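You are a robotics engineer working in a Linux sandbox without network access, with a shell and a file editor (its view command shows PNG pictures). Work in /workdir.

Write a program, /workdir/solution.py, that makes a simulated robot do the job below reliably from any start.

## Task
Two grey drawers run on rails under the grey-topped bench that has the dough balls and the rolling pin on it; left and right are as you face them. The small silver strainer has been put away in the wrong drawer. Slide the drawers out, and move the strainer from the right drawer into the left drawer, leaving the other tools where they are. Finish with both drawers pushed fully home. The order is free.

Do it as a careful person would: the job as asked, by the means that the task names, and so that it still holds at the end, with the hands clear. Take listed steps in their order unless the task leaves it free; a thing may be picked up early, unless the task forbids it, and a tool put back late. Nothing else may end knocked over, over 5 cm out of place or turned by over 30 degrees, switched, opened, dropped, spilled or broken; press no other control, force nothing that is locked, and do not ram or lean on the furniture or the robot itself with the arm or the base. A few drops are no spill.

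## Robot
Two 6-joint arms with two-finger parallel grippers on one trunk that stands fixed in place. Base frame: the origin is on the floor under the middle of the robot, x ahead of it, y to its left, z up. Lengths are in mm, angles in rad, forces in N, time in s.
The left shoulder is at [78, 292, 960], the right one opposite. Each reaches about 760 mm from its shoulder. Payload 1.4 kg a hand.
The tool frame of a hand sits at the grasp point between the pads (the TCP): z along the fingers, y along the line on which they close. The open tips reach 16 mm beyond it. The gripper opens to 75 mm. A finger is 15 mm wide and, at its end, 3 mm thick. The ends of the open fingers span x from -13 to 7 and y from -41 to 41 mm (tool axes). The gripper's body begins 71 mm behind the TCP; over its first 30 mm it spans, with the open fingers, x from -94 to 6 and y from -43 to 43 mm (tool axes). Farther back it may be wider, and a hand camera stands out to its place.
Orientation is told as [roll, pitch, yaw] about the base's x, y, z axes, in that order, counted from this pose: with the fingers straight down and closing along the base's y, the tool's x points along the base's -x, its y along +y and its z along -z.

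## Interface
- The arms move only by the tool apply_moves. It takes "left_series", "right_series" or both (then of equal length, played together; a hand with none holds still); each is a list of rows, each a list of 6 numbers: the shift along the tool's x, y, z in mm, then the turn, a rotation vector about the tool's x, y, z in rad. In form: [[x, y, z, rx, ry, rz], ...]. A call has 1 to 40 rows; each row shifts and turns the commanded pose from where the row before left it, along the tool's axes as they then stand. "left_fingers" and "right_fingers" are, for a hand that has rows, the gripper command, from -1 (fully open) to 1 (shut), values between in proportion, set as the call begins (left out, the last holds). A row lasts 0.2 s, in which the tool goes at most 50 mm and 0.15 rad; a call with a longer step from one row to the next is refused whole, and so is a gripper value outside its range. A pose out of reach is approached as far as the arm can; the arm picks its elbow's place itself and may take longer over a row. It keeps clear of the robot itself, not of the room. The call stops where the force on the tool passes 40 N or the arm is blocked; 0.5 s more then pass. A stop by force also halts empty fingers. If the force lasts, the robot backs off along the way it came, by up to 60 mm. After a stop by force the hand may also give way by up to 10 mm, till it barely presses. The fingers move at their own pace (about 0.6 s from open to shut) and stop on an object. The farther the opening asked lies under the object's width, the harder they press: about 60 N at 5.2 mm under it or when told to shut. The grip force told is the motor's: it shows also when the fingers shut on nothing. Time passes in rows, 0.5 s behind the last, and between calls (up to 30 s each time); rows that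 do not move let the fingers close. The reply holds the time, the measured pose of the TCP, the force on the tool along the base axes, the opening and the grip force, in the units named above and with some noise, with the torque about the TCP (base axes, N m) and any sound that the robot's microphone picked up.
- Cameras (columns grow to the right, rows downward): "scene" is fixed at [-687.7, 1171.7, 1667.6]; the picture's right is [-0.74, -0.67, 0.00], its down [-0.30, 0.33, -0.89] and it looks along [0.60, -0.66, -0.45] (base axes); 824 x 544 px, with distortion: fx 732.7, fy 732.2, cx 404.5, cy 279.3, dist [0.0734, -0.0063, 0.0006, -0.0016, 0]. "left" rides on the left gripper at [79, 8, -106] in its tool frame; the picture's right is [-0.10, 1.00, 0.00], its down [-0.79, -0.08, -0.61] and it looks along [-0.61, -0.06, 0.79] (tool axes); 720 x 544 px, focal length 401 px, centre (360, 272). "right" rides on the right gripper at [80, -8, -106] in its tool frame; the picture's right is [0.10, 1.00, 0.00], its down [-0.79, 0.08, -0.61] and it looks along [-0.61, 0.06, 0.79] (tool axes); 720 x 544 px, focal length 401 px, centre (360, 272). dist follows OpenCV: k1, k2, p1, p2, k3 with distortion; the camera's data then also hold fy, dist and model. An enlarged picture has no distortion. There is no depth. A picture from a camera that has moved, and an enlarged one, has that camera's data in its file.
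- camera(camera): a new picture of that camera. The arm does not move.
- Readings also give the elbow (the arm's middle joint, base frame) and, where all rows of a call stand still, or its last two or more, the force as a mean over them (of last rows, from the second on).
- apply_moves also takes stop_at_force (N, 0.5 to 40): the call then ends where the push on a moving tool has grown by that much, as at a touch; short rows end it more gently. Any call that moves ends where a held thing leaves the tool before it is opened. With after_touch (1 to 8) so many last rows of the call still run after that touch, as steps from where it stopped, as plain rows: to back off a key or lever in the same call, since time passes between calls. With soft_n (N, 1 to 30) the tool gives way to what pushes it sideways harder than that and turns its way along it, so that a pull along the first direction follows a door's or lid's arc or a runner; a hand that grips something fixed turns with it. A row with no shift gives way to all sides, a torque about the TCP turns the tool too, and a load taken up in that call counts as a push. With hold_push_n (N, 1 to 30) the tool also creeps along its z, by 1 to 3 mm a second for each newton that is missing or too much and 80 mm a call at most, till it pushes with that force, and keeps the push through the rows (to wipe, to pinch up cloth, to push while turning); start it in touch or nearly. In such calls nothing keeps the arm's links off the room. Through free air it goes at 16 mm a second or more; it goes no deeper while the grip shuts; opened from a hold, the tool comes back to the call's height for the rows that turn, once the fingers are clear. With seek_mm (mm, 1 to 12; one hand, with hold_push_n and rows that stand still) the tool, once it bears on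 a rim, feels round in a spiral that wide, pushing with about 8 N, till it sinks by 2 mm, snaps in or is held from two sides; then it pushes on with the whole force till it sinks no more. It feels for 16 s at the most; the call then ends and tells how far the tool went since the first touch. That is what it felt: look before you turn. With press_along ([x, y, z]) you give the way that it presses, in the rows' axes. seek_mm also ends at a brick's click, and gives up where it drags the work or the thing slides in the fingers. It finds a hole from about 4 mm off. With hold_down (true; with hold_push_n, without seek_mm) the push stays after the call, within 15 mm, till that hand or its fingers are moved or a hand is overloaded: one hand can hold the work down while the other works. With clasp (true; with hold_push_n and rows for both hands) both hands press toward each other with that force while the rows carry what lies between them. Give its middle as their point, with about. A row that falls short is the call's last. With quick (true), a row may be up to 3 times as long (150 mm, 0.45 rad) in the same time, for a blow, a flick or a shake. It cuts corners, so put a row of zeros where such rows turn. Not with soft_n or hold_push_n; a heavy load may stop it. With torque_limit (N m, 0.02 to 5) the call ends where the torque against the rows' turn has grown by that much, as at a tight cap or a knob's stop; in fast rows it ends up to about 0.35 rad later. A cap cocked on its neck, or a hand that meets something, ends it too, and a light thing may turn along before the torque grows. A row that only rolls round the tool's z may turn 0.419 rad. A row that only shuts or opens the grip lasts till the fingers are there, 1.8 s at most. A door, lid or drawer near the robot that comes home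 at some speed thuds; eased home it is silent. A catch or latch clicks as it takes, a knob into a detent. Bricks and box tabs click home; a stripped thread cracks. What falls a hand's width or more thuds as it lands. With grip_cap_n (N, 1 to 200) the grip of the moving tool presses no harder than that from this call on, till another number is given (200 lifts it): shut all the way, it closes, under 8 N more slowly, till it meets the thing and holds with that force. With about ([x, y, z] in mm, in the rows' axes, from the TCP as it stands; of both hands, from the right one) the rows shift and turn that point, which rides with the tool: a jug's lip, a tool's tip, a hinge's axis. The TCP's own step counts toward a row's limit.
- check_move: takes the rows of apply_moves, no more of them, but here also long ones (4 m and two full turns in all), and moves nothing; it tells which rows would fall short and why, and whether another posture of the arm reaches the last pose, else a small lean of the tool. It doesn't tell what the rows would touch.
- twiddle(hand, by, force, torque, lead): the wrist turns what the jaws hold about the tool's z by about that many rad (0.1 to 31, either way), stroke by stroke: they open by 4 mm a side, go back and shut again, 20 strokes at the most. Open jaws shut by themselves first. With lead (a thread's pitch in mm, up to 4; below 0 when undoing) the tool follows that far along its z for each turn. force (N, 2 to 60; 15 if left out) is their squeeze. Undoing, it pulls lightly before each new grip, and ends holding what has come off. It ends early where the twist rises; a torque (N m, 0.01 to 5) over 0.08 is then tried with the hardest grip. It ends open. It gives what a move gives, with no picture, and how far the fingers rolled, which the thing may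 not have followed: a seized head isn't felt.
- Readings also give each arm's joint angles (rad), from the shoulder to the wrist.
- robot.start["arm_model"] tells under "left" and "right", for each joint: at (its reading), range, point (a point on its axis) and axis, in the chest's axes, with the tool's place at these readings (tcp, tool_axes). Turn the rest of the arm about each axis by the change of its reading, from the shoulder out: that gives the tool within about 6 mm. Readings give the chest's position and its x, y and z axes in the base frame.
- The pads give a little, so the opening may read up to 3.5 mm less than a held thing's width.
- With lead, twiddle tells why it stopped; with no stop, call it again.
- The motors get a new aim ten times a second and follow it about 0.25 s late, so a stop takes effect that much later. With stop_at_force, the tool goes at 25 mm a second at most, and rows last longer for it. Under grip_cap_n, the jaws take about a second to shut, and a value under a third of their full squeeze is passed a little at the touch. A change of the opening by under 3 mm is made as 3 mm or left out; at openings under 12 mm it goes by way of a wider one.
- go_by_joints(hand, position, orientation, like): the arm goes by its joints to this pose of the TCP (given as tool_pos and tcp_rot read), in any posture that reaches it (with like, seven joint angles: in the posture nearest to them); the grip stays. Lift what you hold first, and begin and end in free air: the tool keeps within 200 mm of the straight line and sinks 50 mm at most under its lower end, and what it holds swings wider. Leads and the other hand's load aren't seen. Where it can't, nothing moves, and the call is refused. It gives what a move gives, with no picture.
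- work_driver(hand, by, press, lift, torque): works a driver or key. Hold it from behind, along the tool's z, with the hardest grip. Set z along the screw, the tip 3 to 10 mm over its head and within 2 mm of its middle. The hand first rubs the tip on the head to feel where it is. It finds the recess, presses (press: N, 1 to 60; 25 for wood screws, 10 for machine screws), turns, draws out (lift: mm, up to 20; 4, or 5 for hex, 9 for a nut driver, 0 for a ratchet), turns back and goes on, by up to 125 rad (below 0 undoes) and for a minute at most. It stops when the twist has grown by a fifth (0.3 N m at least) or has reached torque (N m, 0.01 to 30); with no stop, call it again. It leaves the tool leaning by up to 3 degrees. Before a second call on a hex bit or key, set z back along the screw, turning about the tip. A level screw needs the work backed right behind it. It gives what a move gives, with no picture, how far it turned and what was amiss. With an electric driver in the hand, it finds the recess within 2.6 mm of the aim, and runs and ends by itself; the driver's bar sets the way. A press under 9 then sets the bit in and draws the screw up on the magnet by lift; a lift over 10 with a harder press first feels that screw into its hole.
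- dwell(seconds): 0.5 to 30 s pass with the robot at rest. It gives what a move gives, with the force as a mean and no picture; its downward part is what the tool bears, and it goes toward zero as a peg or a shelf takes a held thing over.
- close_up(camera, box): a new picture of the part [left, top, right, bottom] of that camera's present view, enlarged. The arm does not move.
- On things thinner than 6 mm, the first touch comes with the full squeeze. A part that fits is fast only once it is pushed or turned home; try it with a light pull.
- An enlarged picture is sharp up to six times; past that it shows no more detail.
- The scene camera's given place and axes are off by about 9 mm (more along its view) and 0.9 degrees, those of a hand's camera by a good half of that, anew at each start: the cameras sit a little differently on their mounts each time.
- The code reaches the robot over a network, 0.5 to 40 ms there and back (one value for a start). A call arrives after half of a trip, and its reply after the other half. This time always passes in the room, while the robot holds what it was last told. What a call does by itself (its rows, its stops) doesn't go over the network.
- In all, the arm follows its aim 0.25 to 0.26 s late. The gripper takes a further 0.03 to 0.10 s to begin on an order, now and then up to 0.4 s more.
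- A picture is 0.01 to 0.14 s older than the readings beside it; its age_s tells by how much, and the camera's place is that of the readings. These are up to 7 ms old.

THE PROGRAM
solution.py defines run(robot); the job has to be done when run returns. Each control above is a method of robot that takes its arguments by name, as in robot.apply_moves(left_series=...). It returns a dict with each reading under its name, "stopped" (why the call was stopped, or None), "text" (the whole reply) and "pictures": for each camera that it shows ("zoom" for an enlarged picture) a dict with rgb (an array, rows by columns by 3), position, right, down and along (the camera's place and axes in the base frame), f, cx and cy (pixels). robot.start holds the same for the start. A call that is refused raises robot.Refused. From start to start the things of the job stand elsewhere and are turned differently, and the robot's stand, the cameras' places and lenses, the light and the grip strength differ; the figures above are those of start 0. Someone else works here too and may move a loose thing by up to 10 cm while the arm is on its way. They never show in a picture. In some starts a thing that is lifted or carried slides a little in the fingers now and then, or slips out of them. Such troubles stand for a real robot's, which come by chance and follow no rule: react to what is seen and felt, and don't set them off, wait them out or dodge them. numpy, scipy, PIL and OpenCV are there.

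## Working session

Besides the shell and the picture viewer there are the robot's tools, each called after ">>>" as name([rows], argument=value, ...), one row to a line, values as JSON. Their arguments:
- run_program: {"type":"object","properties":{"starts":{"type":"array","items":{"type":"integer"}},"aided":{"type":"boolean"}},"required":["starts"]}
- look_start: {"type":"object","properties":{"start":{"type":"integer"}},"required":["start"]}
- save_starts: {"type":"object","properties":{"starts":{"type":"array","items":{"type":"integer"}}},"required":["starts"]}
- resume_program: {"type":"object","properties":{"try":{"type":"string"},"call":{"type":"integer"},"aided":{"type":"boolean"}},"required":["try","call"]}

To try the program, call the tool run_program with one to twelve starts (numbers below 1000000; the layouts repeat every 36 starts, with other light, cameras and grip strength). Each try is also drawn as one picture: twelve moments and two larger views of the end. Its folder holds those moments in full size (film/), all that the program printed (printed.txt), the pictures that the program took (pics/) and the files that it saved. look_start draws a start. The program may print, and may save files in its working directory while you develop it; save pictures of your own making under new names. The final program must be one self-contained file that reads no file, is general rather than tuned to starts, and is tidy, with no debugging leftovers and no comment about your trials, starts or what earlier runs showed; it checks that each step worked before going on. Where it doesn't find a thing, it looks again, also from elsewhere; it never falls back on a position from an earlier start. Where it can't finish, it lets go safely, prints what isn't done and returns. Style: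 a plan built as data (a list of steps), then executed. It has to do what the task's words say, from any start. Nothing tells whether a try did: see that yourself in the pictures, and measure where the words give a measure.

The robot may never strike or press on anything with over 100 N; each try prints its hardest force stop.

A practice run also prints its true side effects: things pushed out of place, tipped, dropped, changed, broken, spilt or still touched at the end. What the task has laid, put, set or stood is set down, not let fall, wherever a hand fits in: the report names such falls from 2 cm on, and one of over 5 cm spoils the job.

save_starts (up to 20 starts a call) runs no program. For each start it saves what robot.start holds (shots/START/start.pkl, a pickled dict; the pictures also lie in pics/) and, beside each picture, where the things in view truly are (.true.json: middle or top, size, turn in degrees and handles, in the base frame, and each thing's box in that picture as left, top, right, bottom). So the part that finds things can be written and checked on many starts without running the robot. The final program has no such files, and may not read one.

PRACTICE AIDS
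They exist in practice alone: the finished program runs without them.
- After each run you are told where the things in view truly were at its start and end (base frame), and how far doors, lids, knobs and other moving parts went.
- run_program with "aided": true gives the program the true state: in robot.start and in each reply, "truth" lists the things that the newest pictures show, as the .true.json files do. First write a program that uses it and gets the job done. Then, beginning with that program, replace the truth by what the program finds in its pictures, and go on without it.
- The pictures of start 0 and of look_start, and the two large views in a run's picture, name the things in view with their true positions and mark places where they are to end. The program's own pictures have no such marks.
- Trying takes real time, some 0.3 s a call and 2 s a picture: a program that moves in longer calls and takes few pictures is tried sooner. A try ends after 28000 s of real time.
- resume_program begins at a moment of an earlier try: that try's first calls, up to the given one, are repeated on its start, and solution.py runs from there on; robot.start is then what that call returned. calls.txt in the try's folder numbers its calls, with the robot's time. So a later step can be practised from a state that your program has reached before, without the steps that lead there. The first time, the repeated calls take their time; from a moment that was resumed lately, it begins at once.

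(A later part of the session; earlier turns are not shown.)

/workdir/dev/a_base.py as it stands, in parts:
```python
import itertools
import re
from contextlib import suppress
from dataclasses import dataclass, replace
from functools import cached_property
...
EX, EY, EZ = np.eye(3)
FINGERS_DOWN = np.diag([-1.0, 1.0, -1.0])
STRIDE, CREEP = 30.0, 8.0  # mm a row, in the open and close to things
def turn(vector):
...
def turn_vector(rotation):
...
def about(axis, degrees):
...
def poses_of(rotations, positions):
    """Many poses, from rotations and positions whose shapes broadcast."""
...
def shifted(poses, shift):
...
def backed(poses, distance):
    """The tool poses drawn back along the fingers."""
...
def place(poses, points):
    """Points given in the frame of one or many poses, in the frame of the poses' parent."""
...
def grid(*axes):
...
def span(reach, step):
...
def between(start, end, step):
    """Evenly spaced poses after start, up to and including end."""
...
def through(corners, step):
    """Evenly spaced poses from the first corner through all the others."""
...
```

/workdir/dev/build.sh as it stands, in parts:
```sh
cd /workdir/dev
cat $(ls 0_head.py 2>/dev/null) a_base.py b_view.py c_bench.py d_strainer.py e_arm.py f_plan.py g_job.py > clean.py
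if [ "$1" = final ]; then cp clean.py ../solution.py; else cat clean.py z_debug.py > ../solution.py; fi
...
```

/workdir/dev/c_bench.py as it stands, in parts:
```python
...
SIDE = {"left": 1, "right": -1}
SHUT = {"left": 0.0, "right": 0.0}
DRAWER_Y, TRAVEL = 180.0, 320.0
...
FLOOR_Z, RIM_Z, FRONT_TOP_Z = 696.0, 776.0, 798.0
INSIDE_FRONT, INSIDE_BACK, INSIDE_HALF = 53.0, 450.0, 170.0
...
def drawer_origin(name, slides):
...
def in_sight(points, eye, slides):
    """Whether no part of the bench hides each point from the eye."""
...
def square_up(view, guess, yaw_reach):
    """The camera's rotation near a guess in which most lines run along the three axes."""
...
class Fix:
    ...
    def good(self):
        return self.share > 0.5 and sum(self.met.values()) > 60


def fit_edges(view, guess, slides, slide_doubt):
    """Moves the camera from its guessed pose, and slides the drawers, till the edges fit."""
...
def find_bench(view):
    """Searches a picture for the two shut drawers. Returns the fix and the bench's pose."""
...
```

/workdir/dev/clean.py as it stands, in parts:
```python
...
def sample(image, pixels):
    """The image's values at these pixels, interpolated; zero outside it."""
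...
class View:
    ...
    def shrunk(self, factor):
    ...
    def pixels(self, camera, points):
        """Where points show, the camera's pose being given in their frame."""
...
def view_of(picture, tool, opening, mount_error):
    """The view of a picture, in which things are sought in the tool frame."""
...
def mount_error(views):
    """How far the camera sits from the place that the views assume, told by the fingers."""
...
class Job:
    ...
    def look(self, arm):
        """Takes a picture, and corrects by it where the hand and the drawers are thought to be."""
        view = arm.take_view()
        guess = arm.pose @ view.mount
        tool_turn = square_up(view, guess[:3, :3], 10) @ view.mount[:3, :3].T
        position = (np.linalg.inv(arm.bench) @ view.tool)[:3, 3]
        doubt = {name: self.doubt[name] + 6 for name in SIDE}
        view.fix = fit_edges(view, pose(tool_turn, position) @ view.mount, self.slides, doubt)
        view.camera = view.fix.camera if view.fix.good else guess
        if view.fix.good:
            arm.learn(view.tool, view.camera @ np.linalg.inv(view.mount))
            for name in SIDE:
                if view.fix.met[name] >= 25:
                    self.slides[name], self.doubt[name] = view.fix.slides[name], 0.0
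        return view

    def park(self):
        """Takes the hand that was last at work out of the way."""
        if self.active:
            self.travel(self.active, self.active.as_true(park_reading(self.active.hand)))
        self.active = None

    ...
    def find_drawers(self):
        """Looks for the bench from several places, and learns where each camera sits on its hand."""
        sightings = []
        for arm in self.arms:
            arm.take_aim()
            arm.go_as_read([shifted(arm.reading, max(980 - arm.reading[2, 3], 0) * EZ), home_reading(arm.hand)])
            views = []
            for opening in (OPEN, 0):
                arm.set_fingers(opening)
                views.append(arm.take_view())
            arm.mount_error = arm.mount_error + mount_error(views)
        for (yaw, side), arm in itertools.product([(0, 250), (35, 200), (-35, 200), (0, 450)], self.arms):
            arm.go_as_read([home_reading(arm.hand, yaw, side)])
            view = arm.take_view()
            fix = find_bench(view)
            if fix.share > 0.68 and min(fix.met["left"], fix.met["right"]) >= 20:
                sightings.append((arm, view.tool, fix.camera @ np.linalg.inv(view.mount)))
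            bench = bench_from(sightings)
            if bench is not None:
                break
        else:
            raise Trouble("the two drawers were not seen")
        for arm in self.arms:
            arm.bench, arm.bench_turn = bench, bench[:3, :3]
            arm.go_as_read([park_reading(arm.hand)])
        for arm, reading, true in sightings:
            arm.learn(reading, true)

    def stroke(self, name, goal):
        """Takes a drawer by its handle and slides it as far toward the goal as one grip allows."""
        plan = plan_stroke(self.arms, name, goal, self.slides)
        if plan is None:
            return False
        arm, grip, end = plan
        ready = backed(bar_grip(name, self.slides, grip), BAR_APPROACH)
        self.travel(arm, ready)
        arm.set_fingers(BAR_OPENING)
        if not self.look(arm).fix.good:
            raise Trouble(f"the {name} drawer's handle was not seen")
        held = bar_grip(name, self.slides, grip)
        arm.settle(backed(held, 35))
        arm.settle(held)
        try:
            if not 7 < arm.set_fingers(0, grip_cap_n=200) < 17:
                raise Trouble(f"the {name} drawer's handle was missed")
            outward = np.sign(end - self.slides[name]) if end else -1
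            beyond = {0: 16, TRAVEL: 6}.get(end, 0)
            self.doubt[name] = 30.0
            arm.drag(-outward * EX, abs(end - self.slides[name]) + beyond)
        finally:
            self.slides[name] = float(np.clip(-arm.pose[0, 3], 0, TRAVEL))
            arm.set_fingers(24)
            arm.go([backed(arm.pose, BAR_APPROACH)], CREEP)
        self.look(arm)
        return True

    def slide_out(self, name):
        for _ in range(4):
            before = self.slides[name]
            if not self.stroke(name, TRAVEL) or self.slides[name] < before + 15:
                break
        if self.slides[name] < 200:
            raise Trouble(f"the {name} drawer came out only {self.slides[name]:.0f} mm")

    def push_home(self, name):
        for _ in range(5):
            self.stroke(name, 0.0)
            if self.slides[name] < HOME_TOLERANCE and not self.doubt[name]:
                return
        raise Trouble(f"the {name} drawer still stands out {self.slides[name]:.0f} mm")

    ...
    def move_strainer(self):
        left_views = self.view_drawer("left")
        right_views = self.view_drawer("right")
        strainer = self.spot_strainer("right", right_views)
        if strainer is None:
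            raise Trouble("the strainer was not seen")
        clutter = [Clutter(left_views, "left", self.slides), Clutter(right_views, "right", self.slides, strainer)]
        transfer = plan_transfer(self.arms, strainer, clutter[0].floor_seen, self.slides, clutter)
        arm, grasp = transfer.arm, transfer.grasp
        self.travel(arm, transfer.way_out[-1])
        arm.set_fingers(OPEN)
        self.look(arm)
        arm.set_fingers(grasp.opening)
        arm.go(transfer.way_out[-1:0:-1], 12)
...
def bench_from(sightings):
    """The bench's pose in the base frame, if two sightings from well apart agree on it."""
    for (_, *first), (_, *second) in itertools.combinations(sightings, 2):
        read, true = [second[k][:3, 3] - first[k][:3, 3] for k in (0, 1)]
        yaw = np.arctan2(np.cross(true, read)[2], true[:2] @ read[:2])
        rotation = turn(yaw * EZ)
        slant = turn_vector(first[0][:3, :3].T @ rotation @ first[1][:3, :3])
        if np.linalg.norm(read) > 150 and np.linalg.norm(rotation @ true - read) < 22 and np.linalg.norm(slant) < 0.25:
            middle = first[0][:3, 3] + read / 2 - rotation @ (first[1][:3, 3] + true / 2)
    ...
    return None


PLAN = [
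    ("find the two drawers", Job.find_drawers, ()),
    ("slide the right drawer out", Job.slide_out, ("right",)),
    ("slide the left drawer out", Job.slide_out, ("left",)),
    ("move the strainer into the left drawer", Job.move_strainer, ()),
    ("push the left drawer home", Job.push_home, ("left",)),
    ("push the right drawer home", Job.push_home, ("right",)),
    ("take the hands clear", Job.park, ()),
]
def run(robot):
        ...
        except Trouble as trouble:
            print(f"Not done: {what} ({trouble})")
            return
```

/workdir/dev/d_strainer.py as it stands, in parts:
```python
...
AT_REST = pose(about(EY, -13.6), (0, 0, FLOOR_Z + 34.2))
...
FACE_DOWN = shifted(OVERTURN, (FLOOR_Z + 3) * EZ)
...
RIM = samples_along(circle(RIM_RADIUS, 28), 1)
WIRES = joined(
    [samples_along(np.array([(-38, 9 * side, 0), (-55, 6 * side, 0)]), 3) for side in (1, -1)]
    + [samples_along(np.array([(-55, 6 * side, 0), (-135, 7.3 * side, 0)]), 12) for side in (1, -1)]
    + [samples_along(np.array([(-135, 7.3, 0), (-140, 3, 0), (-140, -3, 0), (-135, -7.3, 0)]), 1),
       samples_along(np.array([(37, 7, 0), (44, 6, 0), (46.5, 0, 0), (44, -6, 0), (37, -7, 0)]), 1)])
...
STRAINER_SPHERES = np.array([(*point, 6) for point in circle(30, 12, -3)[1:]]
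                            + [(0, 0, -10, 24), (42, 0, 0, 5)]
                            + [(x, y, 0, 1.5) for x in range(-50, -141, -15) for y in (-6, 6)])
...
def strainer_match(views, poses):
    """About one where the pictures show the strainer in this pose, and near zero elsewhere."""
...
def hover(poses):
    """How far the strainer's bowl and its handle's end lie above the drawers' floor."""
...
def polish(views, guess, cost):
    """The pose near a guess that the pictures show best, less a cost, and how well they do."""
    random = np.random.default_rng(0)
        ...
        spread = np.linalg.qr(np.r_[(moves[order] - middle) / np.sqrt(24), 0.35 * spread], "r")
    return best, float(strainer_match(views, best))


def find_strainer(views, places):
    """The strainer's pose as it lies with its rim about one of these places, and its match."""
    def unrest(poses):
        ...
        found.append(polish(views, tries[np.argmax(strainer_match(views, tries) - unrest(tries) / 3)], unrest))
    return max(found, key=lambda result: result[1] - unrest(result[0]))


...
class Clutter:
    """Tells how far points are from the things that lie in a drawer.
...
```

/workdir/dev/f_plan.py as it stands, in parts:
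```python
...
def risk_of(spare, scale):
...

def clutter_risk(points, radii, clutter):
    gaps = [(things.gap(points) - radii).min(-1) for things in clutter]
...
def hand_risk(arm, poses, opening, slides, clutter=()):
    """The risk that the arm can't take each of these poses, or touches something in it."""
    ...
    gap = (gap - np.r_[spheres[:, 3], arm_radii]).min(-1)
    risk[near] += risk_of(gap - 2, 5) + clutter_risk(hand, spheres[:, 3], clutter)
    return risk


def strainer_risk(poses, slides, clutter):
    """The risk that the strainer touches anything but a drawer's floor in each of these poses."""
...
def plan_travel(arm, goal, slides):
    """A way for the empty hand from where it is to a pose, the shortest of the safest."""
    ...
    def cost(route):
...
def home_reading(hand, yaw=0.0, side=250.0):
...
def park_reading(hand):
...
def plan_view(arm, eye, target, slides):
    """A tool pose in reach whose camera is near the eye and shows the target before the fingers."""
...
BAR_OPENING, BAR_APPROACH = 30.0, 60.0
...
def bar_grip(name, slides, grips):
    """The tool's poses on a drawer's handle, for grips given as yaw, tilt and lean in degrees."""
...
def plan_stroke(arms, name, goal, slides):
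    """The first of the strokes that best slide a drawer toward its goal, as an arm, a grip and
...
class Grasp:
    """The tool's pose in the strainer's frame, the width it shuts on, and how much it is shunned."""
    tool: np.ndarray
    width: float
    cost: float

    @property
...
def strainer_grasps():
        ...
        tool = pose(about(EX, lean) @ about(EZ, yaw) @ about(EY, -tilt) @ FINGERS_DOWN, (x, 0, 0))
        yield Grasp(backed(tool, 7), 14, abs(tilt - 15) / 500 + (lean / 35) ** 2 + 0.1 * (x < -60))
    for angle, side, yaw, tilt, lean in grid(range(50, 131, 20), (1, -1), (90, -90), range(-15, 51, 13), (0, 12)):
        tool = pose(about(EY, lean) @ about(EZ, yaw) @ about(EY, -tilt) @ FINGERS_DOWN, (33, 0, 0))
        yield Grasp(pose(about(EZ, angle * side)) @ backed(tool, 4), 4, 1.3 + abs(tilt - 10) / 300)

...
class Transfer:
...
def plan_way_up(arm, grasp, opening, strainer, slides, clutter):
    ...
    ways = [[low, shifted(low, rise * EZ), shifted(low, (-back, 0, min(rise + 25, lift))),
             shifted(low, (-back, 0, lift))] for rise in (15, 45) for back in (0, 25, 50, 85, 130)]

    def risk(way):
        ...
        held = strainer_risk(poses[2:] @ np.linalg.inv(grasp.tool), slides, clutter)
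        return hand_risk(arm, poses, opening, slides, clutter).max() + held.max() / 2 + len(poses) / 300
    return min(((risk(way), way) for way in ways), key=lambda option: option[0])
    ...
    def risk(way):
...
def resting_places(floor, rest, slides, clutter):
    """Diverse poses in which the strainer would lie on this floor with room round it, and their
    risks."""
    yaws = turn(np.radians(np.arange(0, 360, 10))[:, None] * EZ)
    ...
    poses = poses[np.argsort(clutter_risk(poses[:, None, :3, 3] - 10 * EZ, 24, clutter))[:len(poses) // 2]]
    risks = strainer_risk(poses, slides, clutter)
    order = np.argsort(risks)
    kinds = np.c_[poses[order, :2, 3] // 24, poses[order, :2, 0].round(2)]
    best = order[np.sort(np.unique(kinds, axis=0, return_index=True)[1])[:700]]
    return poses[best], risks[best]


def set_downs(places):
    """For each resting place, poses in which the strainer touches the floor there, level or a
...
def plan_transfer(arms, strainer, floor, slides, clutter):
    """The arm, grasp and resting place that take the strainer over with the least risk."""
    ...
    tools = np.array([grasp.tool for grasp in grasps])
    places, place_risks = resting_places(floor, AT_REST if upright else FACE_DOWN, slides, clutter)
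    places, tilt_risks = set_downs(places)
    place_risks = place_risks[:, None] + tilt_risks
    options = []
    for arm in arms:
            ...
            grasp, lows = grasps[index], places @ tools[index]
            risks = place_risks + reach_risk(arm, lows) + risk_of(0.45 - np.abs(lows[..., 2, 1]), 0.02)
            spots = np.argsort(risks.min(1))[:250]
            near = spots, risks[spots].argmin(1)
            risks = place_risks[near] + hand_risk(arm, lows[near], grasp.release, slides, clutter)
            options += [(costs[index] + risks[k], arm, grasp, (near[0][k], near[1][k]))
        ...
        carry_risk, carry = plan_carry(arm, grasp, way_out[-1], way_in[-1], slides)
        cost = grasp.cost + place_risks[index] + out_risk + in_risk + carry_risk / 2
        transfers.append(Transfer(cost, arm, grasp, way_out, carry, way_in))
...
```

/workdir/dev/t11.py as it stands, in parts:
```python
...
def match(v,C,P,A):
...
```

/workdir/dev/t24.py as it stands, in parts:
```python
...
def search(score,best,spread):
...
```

```bash
cd /workdir/dev && cp e_arm.py e_arm_old.py && cp g_job.py g_job_old.py && cat > e_arm.py <<'EOF'

# ---------------------------------------------------------------------------------------------
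# The arms
# ---------------------------------------------------------------------------------------------

OPEN = 75.0


class Trouble(Exception):
    """A step went otherwise than planned."""


class Arm:
    """Moves one hand, and keeps track of how its readings relate to the bench.

    The hand's orientation is read some degrees wrong and its place a few mm, so the two are
    related to the bench separately, and anew with every picture.
    """

    def __init__(self, robot, hand):
        self.robot, self.hand, self.reply, self.aim = robot, hand, robot.start, None
        self.bench, self.bench_turn, self.offset = np.eye(4), np.eye(3), np.zeros(3)
        self.mount_error = np.zeros(3)
        self.mishaps = []  # the poses in which something went wrong

    def read(self, name):
        return self.reply[f"{self.hand}_{name}"]

    @property
    def reading(self):
        rotation = Rotation.from_euler("xyz", self.read("tcp_rot")).as_matrix()
        return pose(rotation @ FINGERS_DOWN, self.read("tool_pos"))

    def as_read(self, poses):
        """What the readings say when the tool is in these poses of the bench frame."""
        positions = poses[..., :3, 3] @ self.bench[:3, :3].T + self.bench[:3, 3] + self.offset
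        return poses_of(self.bench_turn @ poses[..., :3, :3], positions)

    def as_true(self, reading):
        position = (reading[:3, 3] - self.offset - self.bench[:3, 3]) @ self.bench[:3, :3]
        return pose(self.bench_turn.T @ reading[:3, :3], position)

    @property
    def pose(self):
        return self.as_true(self.reading)

    def learn(self, reading, true):
        self.bench_turn = reading[:3, :3] @ true[:3, :3].T
        self.offset = reading[:3, 3] - (self.bench @ true)[:3, 3]

    def take_view(self):
        picture = self.robot.camera(camera=self.hand)["pictures"][self.hand]
        return view_of(picture, self.reading, self.read("opening"), self.mount_error)

    def take_aim(self):
        """Makes the present pose the commanded one: the arm is eased, and rows count from here."""
        self.aim = self.reading
        with suppress(self.robot.Refused):
            self.reply = self.robot.go_by_joints(
                hand=self.hand, position=self.read("tool_pos"), orientation=self.read("tcp_rot"),
                like=self.read("joint angles"))

    def command(self, aims):
        """Commands these poses in turn, as far as they are in reach. True if all are."""
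        for first in range(0, len(aims), 40):
            chunk = np.array([self.aim, *aims[first:first + 40]])
            steps = np.linalg.inv(chunk[:-1]) @ chunk[1:]
            rows = np.c_[steps[:, :3, 3], turn_vector(steps[:, :3, :3])].tolist()
            verdict = self.robot.check_move(**{f"{self.hand}_series": rows})["text"]
            short = re.search(r"fall short: rows? (\d+)", verdict)
            rows = rows[:int(short[1]) - 1] if short else rows
            if rows:
                self.run_rows(rows, chunk[len(rows)])
            if short:
                return False
        return True

    def run_rows(self, rows, aim, **options):
        self.reply = self.robot.apply_moves(**{f"{self.hand}_series": rows}, **options)
        self.aim, stopped = aim, self.reply["stopped"]
        if stopped:
            self.take_aim()
            raise Trouble(f"the {self.hand} arm was stopped: {stopped}")

    def set_fingers(self, opening, **options):
        """Returns the opening at which the fingers come to rest."""
        options[f"{self.hand}_fingers"] = 1 - 2 * opening / OPEN
        self.run_rows([[0] * 6] * 4, self.aim, **options)
        return self.read("opening")

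    def go_as_read(self, readings, step=STRIDE):
        if not self.command(through([self.aim, *readings], step)):
            raise Trouble(f"the {self.hand} arm can't reach")

    def go(self, path, step=STRIDE):
        """Moves through poses of the bench frame, by at most step in each row."""
        self.go_as_read(self.as_read(np.array(path)), step)

    def follow(self, path, step=12.0):
        """Moves through poses of the bench frame step by step, leading the aim by as much as the
        soft joints lag."""
        start = pose(self.aim[:3, :3], self.reading[:3, 3])
        lead = self.aim[:3, 3] - start[:3, 3]
        for wanted in through([start, *self.as_read(np.array(path))], step)[1:]:
            if not self.command(between(self.aim, shifted(wanted, lead), step / 2)):
                self.go_as_read([wanted], step / 2)
            lead = np.clip(lead + 0.6 * (wanted[:3, 3] - self.reading[:3, 3]), -20, 20)

    def drag(self, way, distance, to_stop):
        """Drags what the hand holds along a way of the bench frame; if there is a stop at that
        distance, slowly up to it. Tells whether the thing came to a stop."""
        way, start = self.bench[:3, :3] @ way, self.reading[:3, 3]
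        gone, stalls = 0.0, 0
        while gone < distance + (25 if to_stop else -3) and stalls < 2:
            left = distance - gone
            stroke, step = (left - 20, 10) if left > 30 else (5, 1) if to_stop else (left, 3)
            try:
                if not self.command(between(self.aim, shifted(self.aim, stroke * way), step)):
                    break
            except Trouble:
                return True
            gain = (self.reading[:3, 3] - start) @ way - gone
            gone += gain
            taut = (gone > 15 or -way @ self.read("wrist_force") > 28
                    or (self.aim[:3, 3] - self.reading[:3, 3]) @ way > 60)
            stalls = stalls + 1 if taut and gain < 0.4 * stroke else 0
        self.take_aim()
        return stalls == 2
EOF
cat > g_job.py <<'EOF'

# ---------------------------------------------------------------------------------------------
# The job
# ---------------------------------------------------------------------------------------------

# Where a camera stands and what it aims at, in a drawer's frame, to see all that lies in it.
STANDS = [((0, 0, 1080), (200, 0, FLOOR_Z)), ((20, 110, 1060), (170, 30, FLOOR_Z)),
          ((130, 0, 1080), (260, 0, FLOOR_Z)), ((20, -110, 1060), (170, -30, FLOOR_Z))]
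MORE_STANDS = [((90, 130, 1020), (290, -40, FLOOR_Z)), ((70, 0, 1020), (330, 0, FLOOR_Z)),
               ((90, -130, 1020), (290, 40, FLOOR_Z))]


def bench_from(sightings):
    """The bench's pose in the base frame, if two sightings from well apart agree on it."""
    for (_, *first), (_, *second) in itertools.combinations(sightings, 2):
        read, true = [second[k][:3, 3] - first[k][:3, 3] for k in (0, 1)]
        rotation = turn(np.arctan2(np.cross(true, read)[2], true[:2] @ read[:2]) * EZ)
        slant = turn_vector(first[0][:3, :3].T @ rotation @ first[1][:3, :3])
        agreed = np.linalg.norm(rotation @ true - read) < 22 and np.linalg.norm(slant) < 0.25
        if agreed and np.linalg.norm(read) > 150:
            middle = first[0][:3, 3] + read / 2 - rotation @ (first[1][:3, 3] + true / 2)
            return pose(rotation, middle * (1, 1, 0))
    return None


class Job:
    """What the robot knows of the drawers, and the things that it can do with them."""

    def __init__(self, robot):
        self.arms = [Arm(robot, hand) for hand in SIDE]
        self.slides, self.doubt = dict(SHUT), dict(SHUT)
        self.active = None  # the arm that is not parked
        self.laid = False  # whether the strainer was last let go of as planned

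    def look(self, arm):
        """Takes a picture, and corrects by it where the hand and the drawers are thought to be.
        Returns its view in the bench frame, or None if it doesn't show enough of the bench."""
        view = arm.take_view()
        tool_turn = square_up(view, (arm.pose @ view.mount)[:3, :3], 10) @ view.mount[:3, :3].T
        guess = pose(tool_turn, (np.linalg.inv(arm.bench) @ view.tool)[:3, 3]) @ view.mount
        fix = fit_edges(view, guess, self.slides, {name: self.doubt[name] + 6 for name in SIDE})
        if not fix.good:
            return None
        arm.learn(view.tool, fix.camera @ np.linalg.inv(view.mount))
        for name in SIDE:
            if fix.met[name] >= 25:
                self.slides[name], self.doubt[name] = fix.slides[name], 0.0
        return replace(view, camera=fix.camera)

    def look_from(self, arm, stand):
        """Looks from this tool pose and, if the bench doesn't show there, from higher up."""
        self.travel(arm, stand)
        if self.look(arm):
            return True
        higher = shifted(stand, (-20, 0, 50))
        if hand_risk(arm, higher[None], arm.read("opening"), self.slides)[0] > 1:
            return False
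        arm.go([higher])
        view = self.look(arm)
        arm.go([stand])
        return view is not None

    def travel(self, arm, goal):
        if self.active is not arm:
            self.park()
        self.active = arm
        arm.take_aim()
        arm.go(plan_travel(arm, goal, self.slides))

    def park(self):
        """Takes the hand that was last at work out of the way."""
        if self.active:
            self.travel(self.active, self.active.as_true(park_reading(self.active.hand)))
        self.active = None

    def note_mishap(self):
        """Has the next plans avoid the hand's present pose, and the next looks doubt the slides."""
        if self.active:
            self.active.mishaps.append(self.active.pose)
        self.doubt = {name: max(doubt, 10.0) for name, doubt in self.doubt.items()}

    def find_drawers(self):
        """Learns where each camera sits on its hand, and looks for the bench from several places."""
        for arm in self.arms:
            arm.take_aim()
            raised = shifted(arm.reading, max(980 - arm.reading[2, 3], 0) * EZ)
            arm.go_as_read([raised, home_reading(arm.hand)])
            views = []
            for opening in (0, OPEN):
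                arm.set_fingers(opening)
                views.append(arm.take_view())
            arm.mount_error = arm.mount_error + mount_error(views)
        sightings, bench = [], None
        for stand, arm in itertools.product([(0, 250), (35, 200), (-35, 200), (0, 450)], self.arms):
            if bench is None:
                arm.go_as_read([home_reading(arm.hand, *stand)])
                view = arm.take_view()
                fix = find_bench(view)
                if fix.share > 0.68 and min(fix.met["left"], fix.met["right"]) >= 20:
                    sightings.append((arm, view.tool, fix.camera @ np.linalg.inv(view.mount)))
                    bench = bench_from(sightings)
        if bench is None:
            raise Trouble("the two drawers were not seen")
        for arm in self.arms:
            arm.bench, arm.bench_turn = bench, bench[:3, :3]
            arm.go_as_read([park_reading(arm.hand)])
        for arm, reading, true in sightings:
            arm.learn(reading, true)

    def stroke(self, name, arm, grip, end):
        """Takes a drawer by its handle and slides it toward an end. Tells whether it was felt to
        come home."""
        if not self.look_from(arm, backed(bar_grip(name, self.slides, grip), BAR_APPROACH)):
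            raise Trouble(f"the {name} drawer's handle was not seen")
        arm.set_fingers(BAR_OPENING)
        held, outward = bar_grip(name, self.slides, grip), end > 0
        try:
            arm.follow([backed(held, 40), held])
            if not 7 < arm.set_fingers(0, grip_cap_n=200) < 17:
                raise Trouble(f"the {name} drawer's handle was missed")
            way = -EX if outward and end > self.slides[name] else EX
            stopped = arm.drag(way, abs(end - self.slides[name]), to_stop=not outward)
            self.slides[name], self.doubt[name] = float(np.clip(-arm.pose[0, 3], 0, TRAVEL)), 20.0
            home = stopped and self.slides[name] < 10
        finally:
            arm.set_fingers(24)
            arm.go([backed(arm.pose, BAR_APPROACH)], CREEP)
        self.look(arm)
        return home

    def slide_out(self, name):
        for _ in range(4):
            before, plan = self.slides[name], plan_stroke(self.arms, name, TRAVEL, self.slides)
            if plan:
                self.stroke(name, *plan)
            if self.slides[name] < before + 15:
                break
        if self.slides[name] < 200:
            raise Trouble(f"the {name} drawer came out only {self.slides[name]:.0f} mm")

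    def push_home(self, name):
        for _ in range(4):
            before = self.slides[name]
            plan = plan_stroke(self.arms, name, 0.0, {**self.slides, name: max(before, 1.0)})
            if plan and self.stroke(name, *plan) and self.slides[name] < 7:
                return
            if self.slides[name] > before - 15:
                break
        raise Trouble(f"the {name} drawer still stands out {self.slides[name]:.0f} mm")

    def view_drawer(self, name, stands):
        """Looks into a drawer from these stands, with the hand that reaches them best."""
        origin = drawer_origin(name, self.slides)
        plans = {arm: [plan_view(arm, origin + eye, origin + target, self.slides)
                       for eye, target in stands] for arm in self.arms}
        arm = min(plans, key=lambda arm: sum(cost for cost, _ in plans[arm]) + 0.1 * (arm.hand != name))
        views = []
        for _, goal in plans[arm]:
            self.travel(arm, goal)
            if arm.read("opening") < OPEN - 2:
                arm.set_fingers(OPEN)
            views.append(self.look(arm))
        return [view for view in views if view]

    def survey(self, name):
        views = self.view_drawer(name, STANDS)
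        if len(views) < 3:
            views += self.view_drawer(name, MORE_STANDS)
        if len(views) < 3:
            raise Trouble(f"the {name} drawer was not seen well")
        return views

    def spot_strainer(self, views, heights=(AT_REST[2, 3],)):
        """The strainer's pose, if the views of some drawers show it with its rim near these heights."""
        places = grid(np.arange(INSIDE_FRONT + 20, INSIDE_BACK - 30, 3), span(INSIDE_HALF + 10, 3), (0,))
        found = []
        for name, height in itertools.product(views, heights):
            origin = drawer_origin(name, self.slides) + height * EZ
            strainer = find_strainer(views[name], places + origin)
            found.append((certainty(views[name], strainer, self.slides), strainer))
        best, strainer = max(found, key=lambda option: option[0])
        return strainer if best > 0.5 else None

    def search_strainer(self, views):
        """The strainer's pose in either drawer, however it lies. Adds views where it needs them."""
        for more_stands in (False, True):
            for name in SIDE if more_stands else ():
                views[name] += self.view_drawer(name, MORE_STANDS)
            for heights in ((AT_REST[2, 3],), FLOOR_Z + np.array([6, 20, 48, 62, 76, 90])):
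                strainer = self.spot_strainer(views, heights)
                if strainer is not None:
                    return strainer
        raise Trouble("the strainer was not seen")

    def is_put_away(self, strainer, ceiling):
        """Whether the strainer was set down inside the left drawer and lies below this height."""
        if strainer is None or not self.laid:
            return False
        centres = place(strainer, STRAINER_SPHERES[:, :3]) - drawer_origin("left", self.slides)
        inside = centres[:, 0].min() > INSIDE_FRONT - 8 and np.abs(centres[:, 1]).max() < INSIDE_HALF + 8
        return inside and (centres[:, 2] + STRAINER_SPHERES[:, 3]).max() < ceiling

    def move_strainer(self):
        """Takes the strainer over, and again if it doesn't come to lie well."""
        for ceiling in (RIM_Z - 6, RIM_Z - 6, FRONT_TOP_Z - 4, FRONT_TOP_Z - 4):
            views = {"left": self.survey("left")}
            if self.laid and self.is_put_away(self.spot_strainer(views), ceiling):
                return
            views["right"] = self.survey("right")
            strainer = self.search_strainer(views)
            if self.is_put_away(strainer, ceiling):
                return
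            clutter = [Clutter(views[name], name, self.slides, strainer) for name in SIDE]
            transfer = plan_transfer(self.arms, strainer, clutter[0].floor_seen, self.slides, clutter)
            self.take_over(strainer, transfer)
        raise Trouble("the strainer doesn't lie well")

    def take_over(self, strainer, transfer):
        """Picks the strainer up and sets it down. What the readings mean over its new place is
        learnt first, since the strainer will block the camera's view there."""
        arm, grasp, way_out, way_in = transfer.arm, transfer.grasp, transfer.way_out, transfer.way_in
        self.look_from(arm, way_in[-1])
        over_place = arm.reading, arm.pose
        self.look_from(arm, way_out[-1])
        arm.set_fingers(grasp.opening)
        retreat = way_out[2:]
        try:
            arm.follow([way_out[2]])
            self.sight_strainer(arm, strainer)
            retreat, self.laid = way_out[1:], False
            arm.follow([way_out[1], way_out[0]])
            if not grasp.holds(arm.set_fingers(0, grip_cap_n=40)):
                raise Trouble("the strainer was missed")
            higher = (arm.pose[2, 3] - way_out[0][2, 3]) * EZ
            retreat = []
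            self.carry(arm, grasp, way_out, [*transfer.carry, *way_in[-2:0:-1], shifted(way_in[0], higher)], over_place)
            retreat, self.laid = way_in[1:], True
        except Trouble:
            arm.mishaps.append(way_out[0])
            raise
        finally:
            arm.take_aim()
            arm.set_fingers(grasp.release)
            arm.follow(retreat or [shifted(arm.pose, max(way_out[-1][2, 3] - arm.pose[2, 3], 1) * EZ)], 20)

    def sight_strainer(self, arm, strainer):
        """Makes sure from close by that the strainer still lies there, and corrects by it where
        the hand is thought to be."""
        view = arm.take_view()
        view = replace(view, camera=arm.pose @ view.mount).shrunk(2)
        seen = refind_strainer(view, strainer)
        shift, twist = strainer[:3, 3] - seen[:3, 3], turn_vector(seen[:3, :3] @ strainer[:3, :3].T)
        if certainty([view], seen, self.slides) < 0.4 or np.linalg.norm(shift) > 22 or abs(twist[2]) > 0.17:
            raise Trouble("the strainer is no longer where it was seen")
        arm.learn(view.tool, shifted(arm.pose, shift))

    def carry(self, arm, grasp, way_out, way_on, over_place):
        """Takes the held strainer through these poses, or else back to where it lay."""
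        passed = [way_out[0]]
        try:
            for corner in [*way_out[1:], *way_on]:
                if corner is way_on[0]:
                    arm.learn(*over_place)
                arm.follow([corner], 12 if min(corner[2, 3], passed[-1][2, 3]) < way_out[-1][2, 3] - 30 else 30)
                if not grasp.holds(arm.read("opening")):
                    raise Trouble("the strainer slipped out")
                passed.append(corner)
        except Trouble:
            if grasp.holds(arm.set_fingers(0)):
                arm.follow(passed[::-1])
            raise


@dataclass
class Step:
    """What is to be done, the job's method that does it and checks it, and how often to try."""
    what: str
    action: Callable
    arguments: tuple = ()
    tries: int = 3


PLAN = [
    Step("find the two drawers", Job.find_drawers, tries=2),
    Step("slide the right drawer out", Job.slide_out, ("right",)),
    Step("slide the left drawer out", Job.slide_out, ("left",)),
    Step("move the strainer into the left drawer", Job.move_strainer, tries=7),
    Step("push the left drawer home", Job.push_home, ("left",)),
    Step("push the right drawer home", Job.push_home, ("right",)),
    Step("take the hands clear", Job.park),
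]


def run(robot):
    job = Job(robot)
    for number, step in enumerate(PLAN):
        for _ in range(step.tries):
            try:
                step.action(job, *step.arguments)
                break
            except (Trouble, robot.Refused) as trouble:
                print(f"Trying to {step.what}: {trouble}")
                job.note_mishap()
        else:
            with suppress(Trouble, robot.Refused):
                job.park()
            print("Not done: " + "; ".join(rest.what for rest in PLAN[number:]))
            return
    print("The strainer lies in the left drawer, and both drawers are home.")
EOF
python3 - <<'EOF'
import re
def sub(path, old, new):
    s=open(path).read(); assert s.count(old)==1,(path,old,s.count(old)); open(path,'w').write(s.replace(old,new))
sub('a_base.py','import re\n','import re\nfrom collections.abc import Callable\n')
sub('c_bench.py','sum(self.met.values()) > 60','sum(self.met.values()) > 40')
sub('d_strainer.py','''    """The pose near a guess that the pictures show best, less a cost, and how well they do."""''','''    """The pose near a guess that the pictures show best, less a cost."""''')
sub('d_strainer.py','    return best, float(strainer_match(views, best))\n','    return best\n')
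sub('d_strainer.py','''    """The strainer's pose as it lies with its rim about one of these places, and its match."""''','''    """The likeliest pose of the strainer with its rim about one of these places."""''')
sub('d_strainer.py','''    return max(found, key=lambda result: result[1] - unrest(result[0]))
''','''    return max(found, key=lambda result: strainer_match(views, result) - unrest(result))


def refind_strainer(view, expected):
    """The likeliest pose of the strainer near the expected one."""
    def surprise(poses):
        squares = (poses - expected) ** 2
        return squares[..., :3, 3].sum(-1) / 8000 + squares[..., :3, :3].sum((-1, -2))

    shifts = grid(span(26, 2), span(26, 2), span(12, 4))
    tries = poses_of(expected[:3, :3], expected[:3, 3] + shifts)
    return polish([view], tries[np.argmax(strainer_match([view], tries) - surprise(tries))], surprise)


def certainty(views, strainer, slides):
    """How well those parts of the strainer match that the pictures would show in this pose."""
    shown = 0
    for view, (outline, weight) in itertools.product(views, ((RIM, 0.65), (WIRES, 0.35))):
        points = place(strainer, outline[0])
        clear = sample(view.clear, view.pixels(view.camera, points))
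        shown += weight * np.mean(clear * in_sight(points, view.camera[:3, 3], slides))
    return strainer_match(views, strainer) / max(shown / len(views), 0.35)
''')
sub('f_plan.py','''    risk[near] += risk_of(gap - 2, 5) + clutter_risk(hand, spheres[:, 3], clutter)
    return risk
''','''    risk[near] += risk_of(gap - 2, 5) + clutter_risk(hand, spheres[:, 3], clutter)
    return risk + mishap_risk(arm, poses)
''')
sub('f_plan.py','''def clutter_risk(''','''def mishap_risk(arm, poses):
    """Some risk for each earlier mishap in much the same pose."""
    scales = np.c_[np.full((4, 3), 0.5), np.full(4, 70.0)]
    return sum(0.5 * np.exp(-(((poses - mishap) / scales) ** 2).sum((-1, -2))) for mishap in arm.mishaps)


def clutter_risk(''')
sub('f_plan.py','''    """The tool's pose in the strainer's frame, the width it shuts on, and how much it is shunned."""
    tool: np.ndarray
    width: float
    cost: float
''','''    """The tool's pose in the strainer's frame, the width it shuts on, by how many degrees the
    strainer may spin in it, and how much it is shunned."""
    tool: np.ndarray
    width: float
    play: float
    cost: float

    def holds(self, opening):
        return 1.0 < opening < self.width + 7
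''')
sub('f_plan.py','Grasp(backed(tool, 7), 14, abs','Grasp(backed(tool, 7), 14, 4, abs')
sub('f_plan.py','backed(tool, 4), 4, 1.3','backed(tool, 4), 4, 15, 1.3')
sub('f_plan.py','for rise in (15, 45) for back','for rise in (45, 15) for back')
sub('f_plan.py','held.max() / 2 + len(poses) / 300','held.max() / 2 + (way[0][0, 3] - way[2][0, 3] - way[2][2, 3] + way[0][2, 3]) / 4000')
sub('f_plan.py','''    """Diverse poses in which the strainer would lie on this floor with room round it, and their
    risks."""''','''    """Diverse poses in which the strainer would lie on this floor with room round it."""''')
sub('f_plan.py','''    risks = strainer_risk(poses, slides, clutter)
    order = np.argsort(risks)
''','''    order = np.argsort(strainer_risk(poses, slides, clutter))
''')
sub('f_plan.py','''    best = order[np.sort(np.unique(kinds, axis=0, return_index=True)[1])[:700]]
    return poses[best], risks[best]
''','''    return poses[order[np.sort(np.unique(kinds, axis=0, return_index=True)[1])[:700]]]


def resting_risk(places, play, slides, clutter):
    """The risk in each resting place if the strainer may have spun by so many degrees."""
    spun = [poses_of(about(EZ, spin) @ places[:, :3, :3], places[:, :3, 3]) for spin in (-play, 0, play)]
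    return np.average([np.minimum(strainer_risk(poses, slides, clutter), 4) for poses in spun], 0, (1, 2, 1))
''')
sub('f_plan.py','''    places, place_risks = resting_places(floor, AT_REST if upright else FACE_DOWN, slides, clutter)
    places, tilt_risks = set_downs(places)
    place_risks = place_risks[:, None] + tilt_risks
''','''    rests = resting_places(floor, AT_REST if upright else FACE_DOWN, slides, clutter)
    places, tilt_risks = set_downs(rests)
    place_risks = {play: resting_risk(rests, play, slides, clutter)[:, None] + tilt_risks
                   for play in {grasp.play for grasp in grasps}}
''')
sub('f_plan.py','risks = place_risks + reach_risk','risks = place_risks[grasp.play] + reach_risk')
sub('f_plan.py','risks = place_risks[near] + hand_risk','risks = place_risks[grasp.play][near] + hand_risk')
sub('f_plan.py','grasp.cost + place_risks[index] +','grasp.cost + place_risks[grasp.play][index] +')
EOF
cat > z_debug.py <<'EOF'


import pickle, time, traceback
np.set_printoptions(suppress=True, precision=1, linewidth=220)
_LOG=[]; _N=[0]; _JOB=[None]; _LAST={}
def log(*a):
    _LOG.append(' '.join(str(x) for x in a)); open('log.txt','w').write('\n'.join(_LOG)+'\n')
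def _wrap(owner,name,after,before=None):
    old=getattr(owner,name) if not isinstance(owner,dict) else owner[name]
    def new(*a,**k):
        t=time.process_time()
        if before: before(*a,**k)
        try: r=old(*a,**k)
        except Trouble as e: log('TROUBLE in',name,e); raise
        after(r,time.process_time()-t,*a,**k); return r
    if isinstance(owner,dict): owner[name]=new
    else: setattr(owner,name,new)
def _rows(r,t,s,rows,aim,**o):
    e=s.reading; extra=[l for l in s.reply['text'].split('\n') if not l.startswith(('left_','right_','chest','head','clock','stops so')) and 'joints allow' not in l and l.strip()]
    log(' ',s.hand[0],s.reply['clock'],len(rows),s.pose[:3,3],'lag',e[:3,3]-s.aim[:3,3],np.degrees(turn_vector(e[:3,:3]@s.aim[:3,:3].T)),'F',np.array(s.read('wrist_force')),'op',s.read('opening'),s.read('grip_force'),*(['EXTRA',extra] if extra else []))
_wrap(Arm,'run_rows',_rows)
_wrap(Arm,'take_aim',lambda r,t,s:_rows(r,t,s,[],None))
_wrap(Arm,'command',lambda r,t,s,*a,**k: r or log('  SHORT'))
_wrap(Arm,'follow',lambda r,t,s,path,*a,**k: log('  follow miss',s.pose[:3,3]-path[-1][:3,3]))
_wrap(Arm,'drag',lambda r,t,s,*a,**k: log('DRAG',a,k,'stopped',r,s.pose[:3,3]))
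def _truth(v):
    tr={x['name']:x for x in v.rec['truth'] or []}
    return [[tr[n+' shaping bench drawer']['now'] for n in SIDE if n+' shaping bench drawer' in tr],*([tr['tea strainer'][k] for k in('centre','yaw','tilt','foot_top_z')] if 'tea strainer' in tr else [])]
def _take(self):
    r=self.robot.camera(camera=self.hand); p=r['pictures'][self.hand]
    v=view_of(p,self.reading,self.read('opening'),self.mount_error); _N[0]+=1; v.n=_N[0]
    v.rec=dict(p,tool=self.reading,opening=self.read('opening'),mount_error=self.mount_error,hand=self.hand,truth=r.get('truth'),clock=self.reply['clock'],bench=self.bench,guess=self.pose)
    if _JOB[0]: v.rec.update(slides0=dict(_JOB[0].slides),doubt0=dict(_JOB[0].doubt),slides=dict(_JOB[0].slides),camera=self.pose@v.mount)
    _LAST['view']=v; _save(v); return v
def _save(v):
    d=dict(v.rec); d['rgb']=cv2.imencode('.png',d['rgb'])[1]; pickle.dump(d,open('w%03d.pkl'%v.n,'wb'))
Arm.take_view=_take
def _look(r,t,j,arm):
    v=_LAST['view']; fix=_LAST['fix']
    if r: r.n=v.n; v.rec.update(camera=r.camera)
    v.rec.update(slides=dict(j.slides),good=bool(r)); _save(v)
    d=np.linalg.inv(v.rec['guess'])@arm.pose
    log('LOOK',v.n,arm.hand,'good' if r else 'BAD',list(fix.met.values()),'%.2f'%fix.share,'corr',arm.pose[:3,3]-v.rec['guess'][:3,3],np.degrees(turn_vector(d[:3,:3])),'off',arm.offset,'slides',np.array(list(j.slides.values())),*_truth(v))
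_wrap(Job,'look',_look)
_wrap(Job,'__init__',lambda r,t,j,*a:_JOB.__setitem__(0,j))
G=globals()
_wrap(G,'fit_edges',lambda f,t,*a:_LAST.__setitem__('fix',f))
_wrap(G,'find_bench',lambda f,t,v:log('FIND',v.n,f.met,'%.2f'%f.share))
_wrap(G,'bench_from',lambda b,t,s:b is not None and log('BENCH',b[:3,3],np.degrees(turn_vector(b[:3,:3]))))
_wrap(G,'mount_error',lambda e,t,v:log('MOUNT',e))
_wrap(G,'plan_stroke',lambda r,t,arms,name,goal,sl:log('STROKE',name,goal,r and (r[0].hand,r[1],float(r[2])),'%.1fs'%t))
def _yaw(S): return round(float(np.degrees(np.arctan2(S[1,0],S[0,0]))))
_wrap(G,'find_strainer',lambda r,t,views,*a:log('STRAINER',[v.n for v in views],r[:3,3],_yaw(r),r[2,:3]*57.3,hover(r),'%.2f %.2f'%(strainer_match(views,r),certainty(views,r,_JOB[0].slides)),'%.1fs'%t))
def _peek(r,t,view,exp):
    v=_LAST['view']; v.rec.update(expected=exp,seen=r); _save(v)
    log('PEEK',v.n,r[:3,3]-exp[:3,3],np.degrees(turn_vector(r[:3,:3]@exp[:3,:3].T)),'%.2f %.2f'%(strainer_match([view],r),certainty([view],r,_JOB[0].slides)),*_truth(v))
_wrap(G,'refind_strainer',_peek)
def _transfer(r,t,arms,strainer,floor,slides,clutter,*a,**k):
    pickle.dump(dict(strainer=strainer,floor=floor,slides=dict(slides),clutter=[c.__dict__ for c in clutter],arms=[{k:v for k,v in x.__dict__.items() if k not in('robot','reply')} for x in arms]),open('plan%03d.pkl'%_N[0],'wb'))
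    if r is None: return log('TRANSFER none')
    P=r.way_in[0]@np.linalg.inv(r.grasp.tool)
    log('TRANSFER %.2f'%r.cost,r.arm.hand,'width',r.grasp.width,r.grasp.tool[:3,3],'z',r.grasp.tool[:3,2]*10,'out',r.way_out[2][:3,3]-r.way_out[0][:3,3],'to',P[:3,3],_yaw(P),'in',r.way_in[2][:3,3]-r.way_in[0][:3,3],'%.1fs'%t)
_wrap(G,'plan_transfer',_transfer)
def _fingers(r,t,s,opening,**o):
    if _DEEP and (o.get('grip_cap_n')==40 or _LAST.get('held')):
        _LAST['held']=opening==0; v=s.take_view(); log('HAND',v.n,r,*_truth(v))
_DEEP=True
_wrap(Arm,'set_fingers',_fingers)
_run=run
def run(robot):
    try: _run(robot)
    except Exception: log(traceback.format_exc()); print(traceback.format_exc()[-600:])
    log('END')
EOF
sh build.sh; cat t25.py; cat pl.py
```

```text
exec(open('pl.py').read()); exec(open('t18.py').read().split("if __name__")[0].split('\n',1)[1])
OFF={0:(105,-4,1),1:(51,0,0),2:(96,7,1),3:(152,44,0),4:(-2,6,1),5:(35,4,1),6:(30,10,1),7:(100,48,0),8:(92,4,1),9:(124,0,0),10:(122,1,0),11:(118,0,0),12:(70,16,1),13:(103,1,0),14:(55,0,0),15:(120,25,0),16:(-2,55,1),17:(60,0,0),18:(47,5,1),19:(54,0,0),20:(112,8,1),22:(82,29,0),24:(82,19,0),26:(57,0,0),27:(59,0,0),28:(82,42,0),29:(110,0,0),30:(76,43,0)}
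C,sl0=raw('clut.pkl')['009_start36']
def scene(s):
    B=bench(s); x=round(B[0,3]); sl={'left':{522:285,581:258,582:258}.get(x,318),'right':280 if x==522 else 318}
    cl=[]
    for c,n in zip(C,SIDE):
        k=Clutter.__new__(Clutter); k.__dict__.update(c); d=(sl0[n]-sl[n])*EX; k.corner=k.corner+d; k.floor_seen=k.floor_seen+d; k.floor_seen=k.floor_seen[k.floor_seen[:,0]<30]; cl.append(k)
    u,v,r=OFF[s]; S=pose(about(EZ,3 if r else 182),drawer_origin('right',sl)+(168+u,v,0))@pose(position=(45.6,0,0))@AT_REST
    return mkarms(B),S,cl[0].floor_seen,sl,cl
if __name__=='__main__':
  for s in map(int,sys.argv[1:]):
    arms,S,floor,slides,cl=scene(s); t0=time.time()
    t=plan_transfer(arms,S,floor,slides,cl); g=t.grasp; a=t.arm; P=t.way_in[0]@np.linalg.inv(g.tool); parts=[]
    for way,op in((t.way_out,g.opening),(t.way_in,g.width+14),([t.way_out[-1],*t.carry],g.width)):
        p=np.array(through(way,14)); q=p[2:]@np.linalg.inv(g.tool)
        parts.append('%.1f/%.1f/%.1f S%.1f'%(reach_risk(a,p).max(),hand_risk(a,p,op,slides).max(),hand_risk(a,p,op,slides,cl).max(),strainer_risk(q,slides,cl).max()))
    print(s,a.bench[:2,3].round(),a.hand[0],g.width,'%.2f'%t.cost,g.tool[0,3].round(),(g.tool[:3,2]*10).round(),(P[:2,3]-drawer_origin('left',slides)[:2]).round(),yaw(P),(P[2,:2]*57).round(),' | '.join(parts),'%.0fs'%(time.time()-t0),flush=True)
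exec(open('data.py').read()); exec(open('clean.py').read())
class R: start={}
def load_plan(f):
    d=raw(f); arms=[]
    for a in d['arms']:
        x=Arm(R,a['hand']); x.__dict__.update(a); P=park_reading(x.hand); x.reply={x.hand+'_tcp_rot':[0,0,0],x.hand+'_tool_pos':P[:3,3],x.hand+'_opening':75}; arms.append(x)
    cl=[]
    for c in d['clutter']:
        x=Clutter.__new__(Clutter); x.__dict__.update(c); cl.append(x)
    return arms,d['strainer'],d['floor'],d['slides'],cl
def yaw(S): return round(float(np.degrees(np.arctan2(S[1,0],S[0,0]))))
def hmap(c):
    h=((c.distance==0)*np.arange(25)*4).max(2)
    return cv2.resize(cv2.applyColorMap((h*4).clip(0,255).astype(np.uint8),cv2.COLORMAP_TURBO)[::-1,::-1],(324,392),interpolation=0)
def load_view(run,n):
    d=raw(f'/workdir/runs/{run}/w{n:03d}.pkl'); d['rgb']=cv2.imdecode(d['rgb'],1)
    v=view_of(d,d['tool'],d['opening'],d['mount_error']); v.rgb=d['rgb']; v.rec=d; v.camera=d.get('camera'); v.slides=d.get('slides'); v.truth={t['name']:t for t in d['truth'] or []}; return v
def draw(im,v,pts,col=(255,255,0),cam=None):
    cv2.polylines(im,[v.pixels(v.camera if cam is None else cam,np.array(pts,float)).round().astype(np.int32)],False,col,1)
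from sheet import sheet
def draw_strainer(im,v,S,col):
    draw(im,v,place(S,circle(34,30)),col); draw(im,v,place(S,np.array([(-38,9,0),(-55,6,0),(-135,7.3,0),(-140,0,0),(-135,-7.3,0),(-55,-6,0),(-38,-9,0)])),col)
    draw(im,v,place(S,np.array([(37, 7, 0), (44, 6, 0), (46.5, 0, 0), (44, -6, 0), (37, -7, 0)])),col)
```

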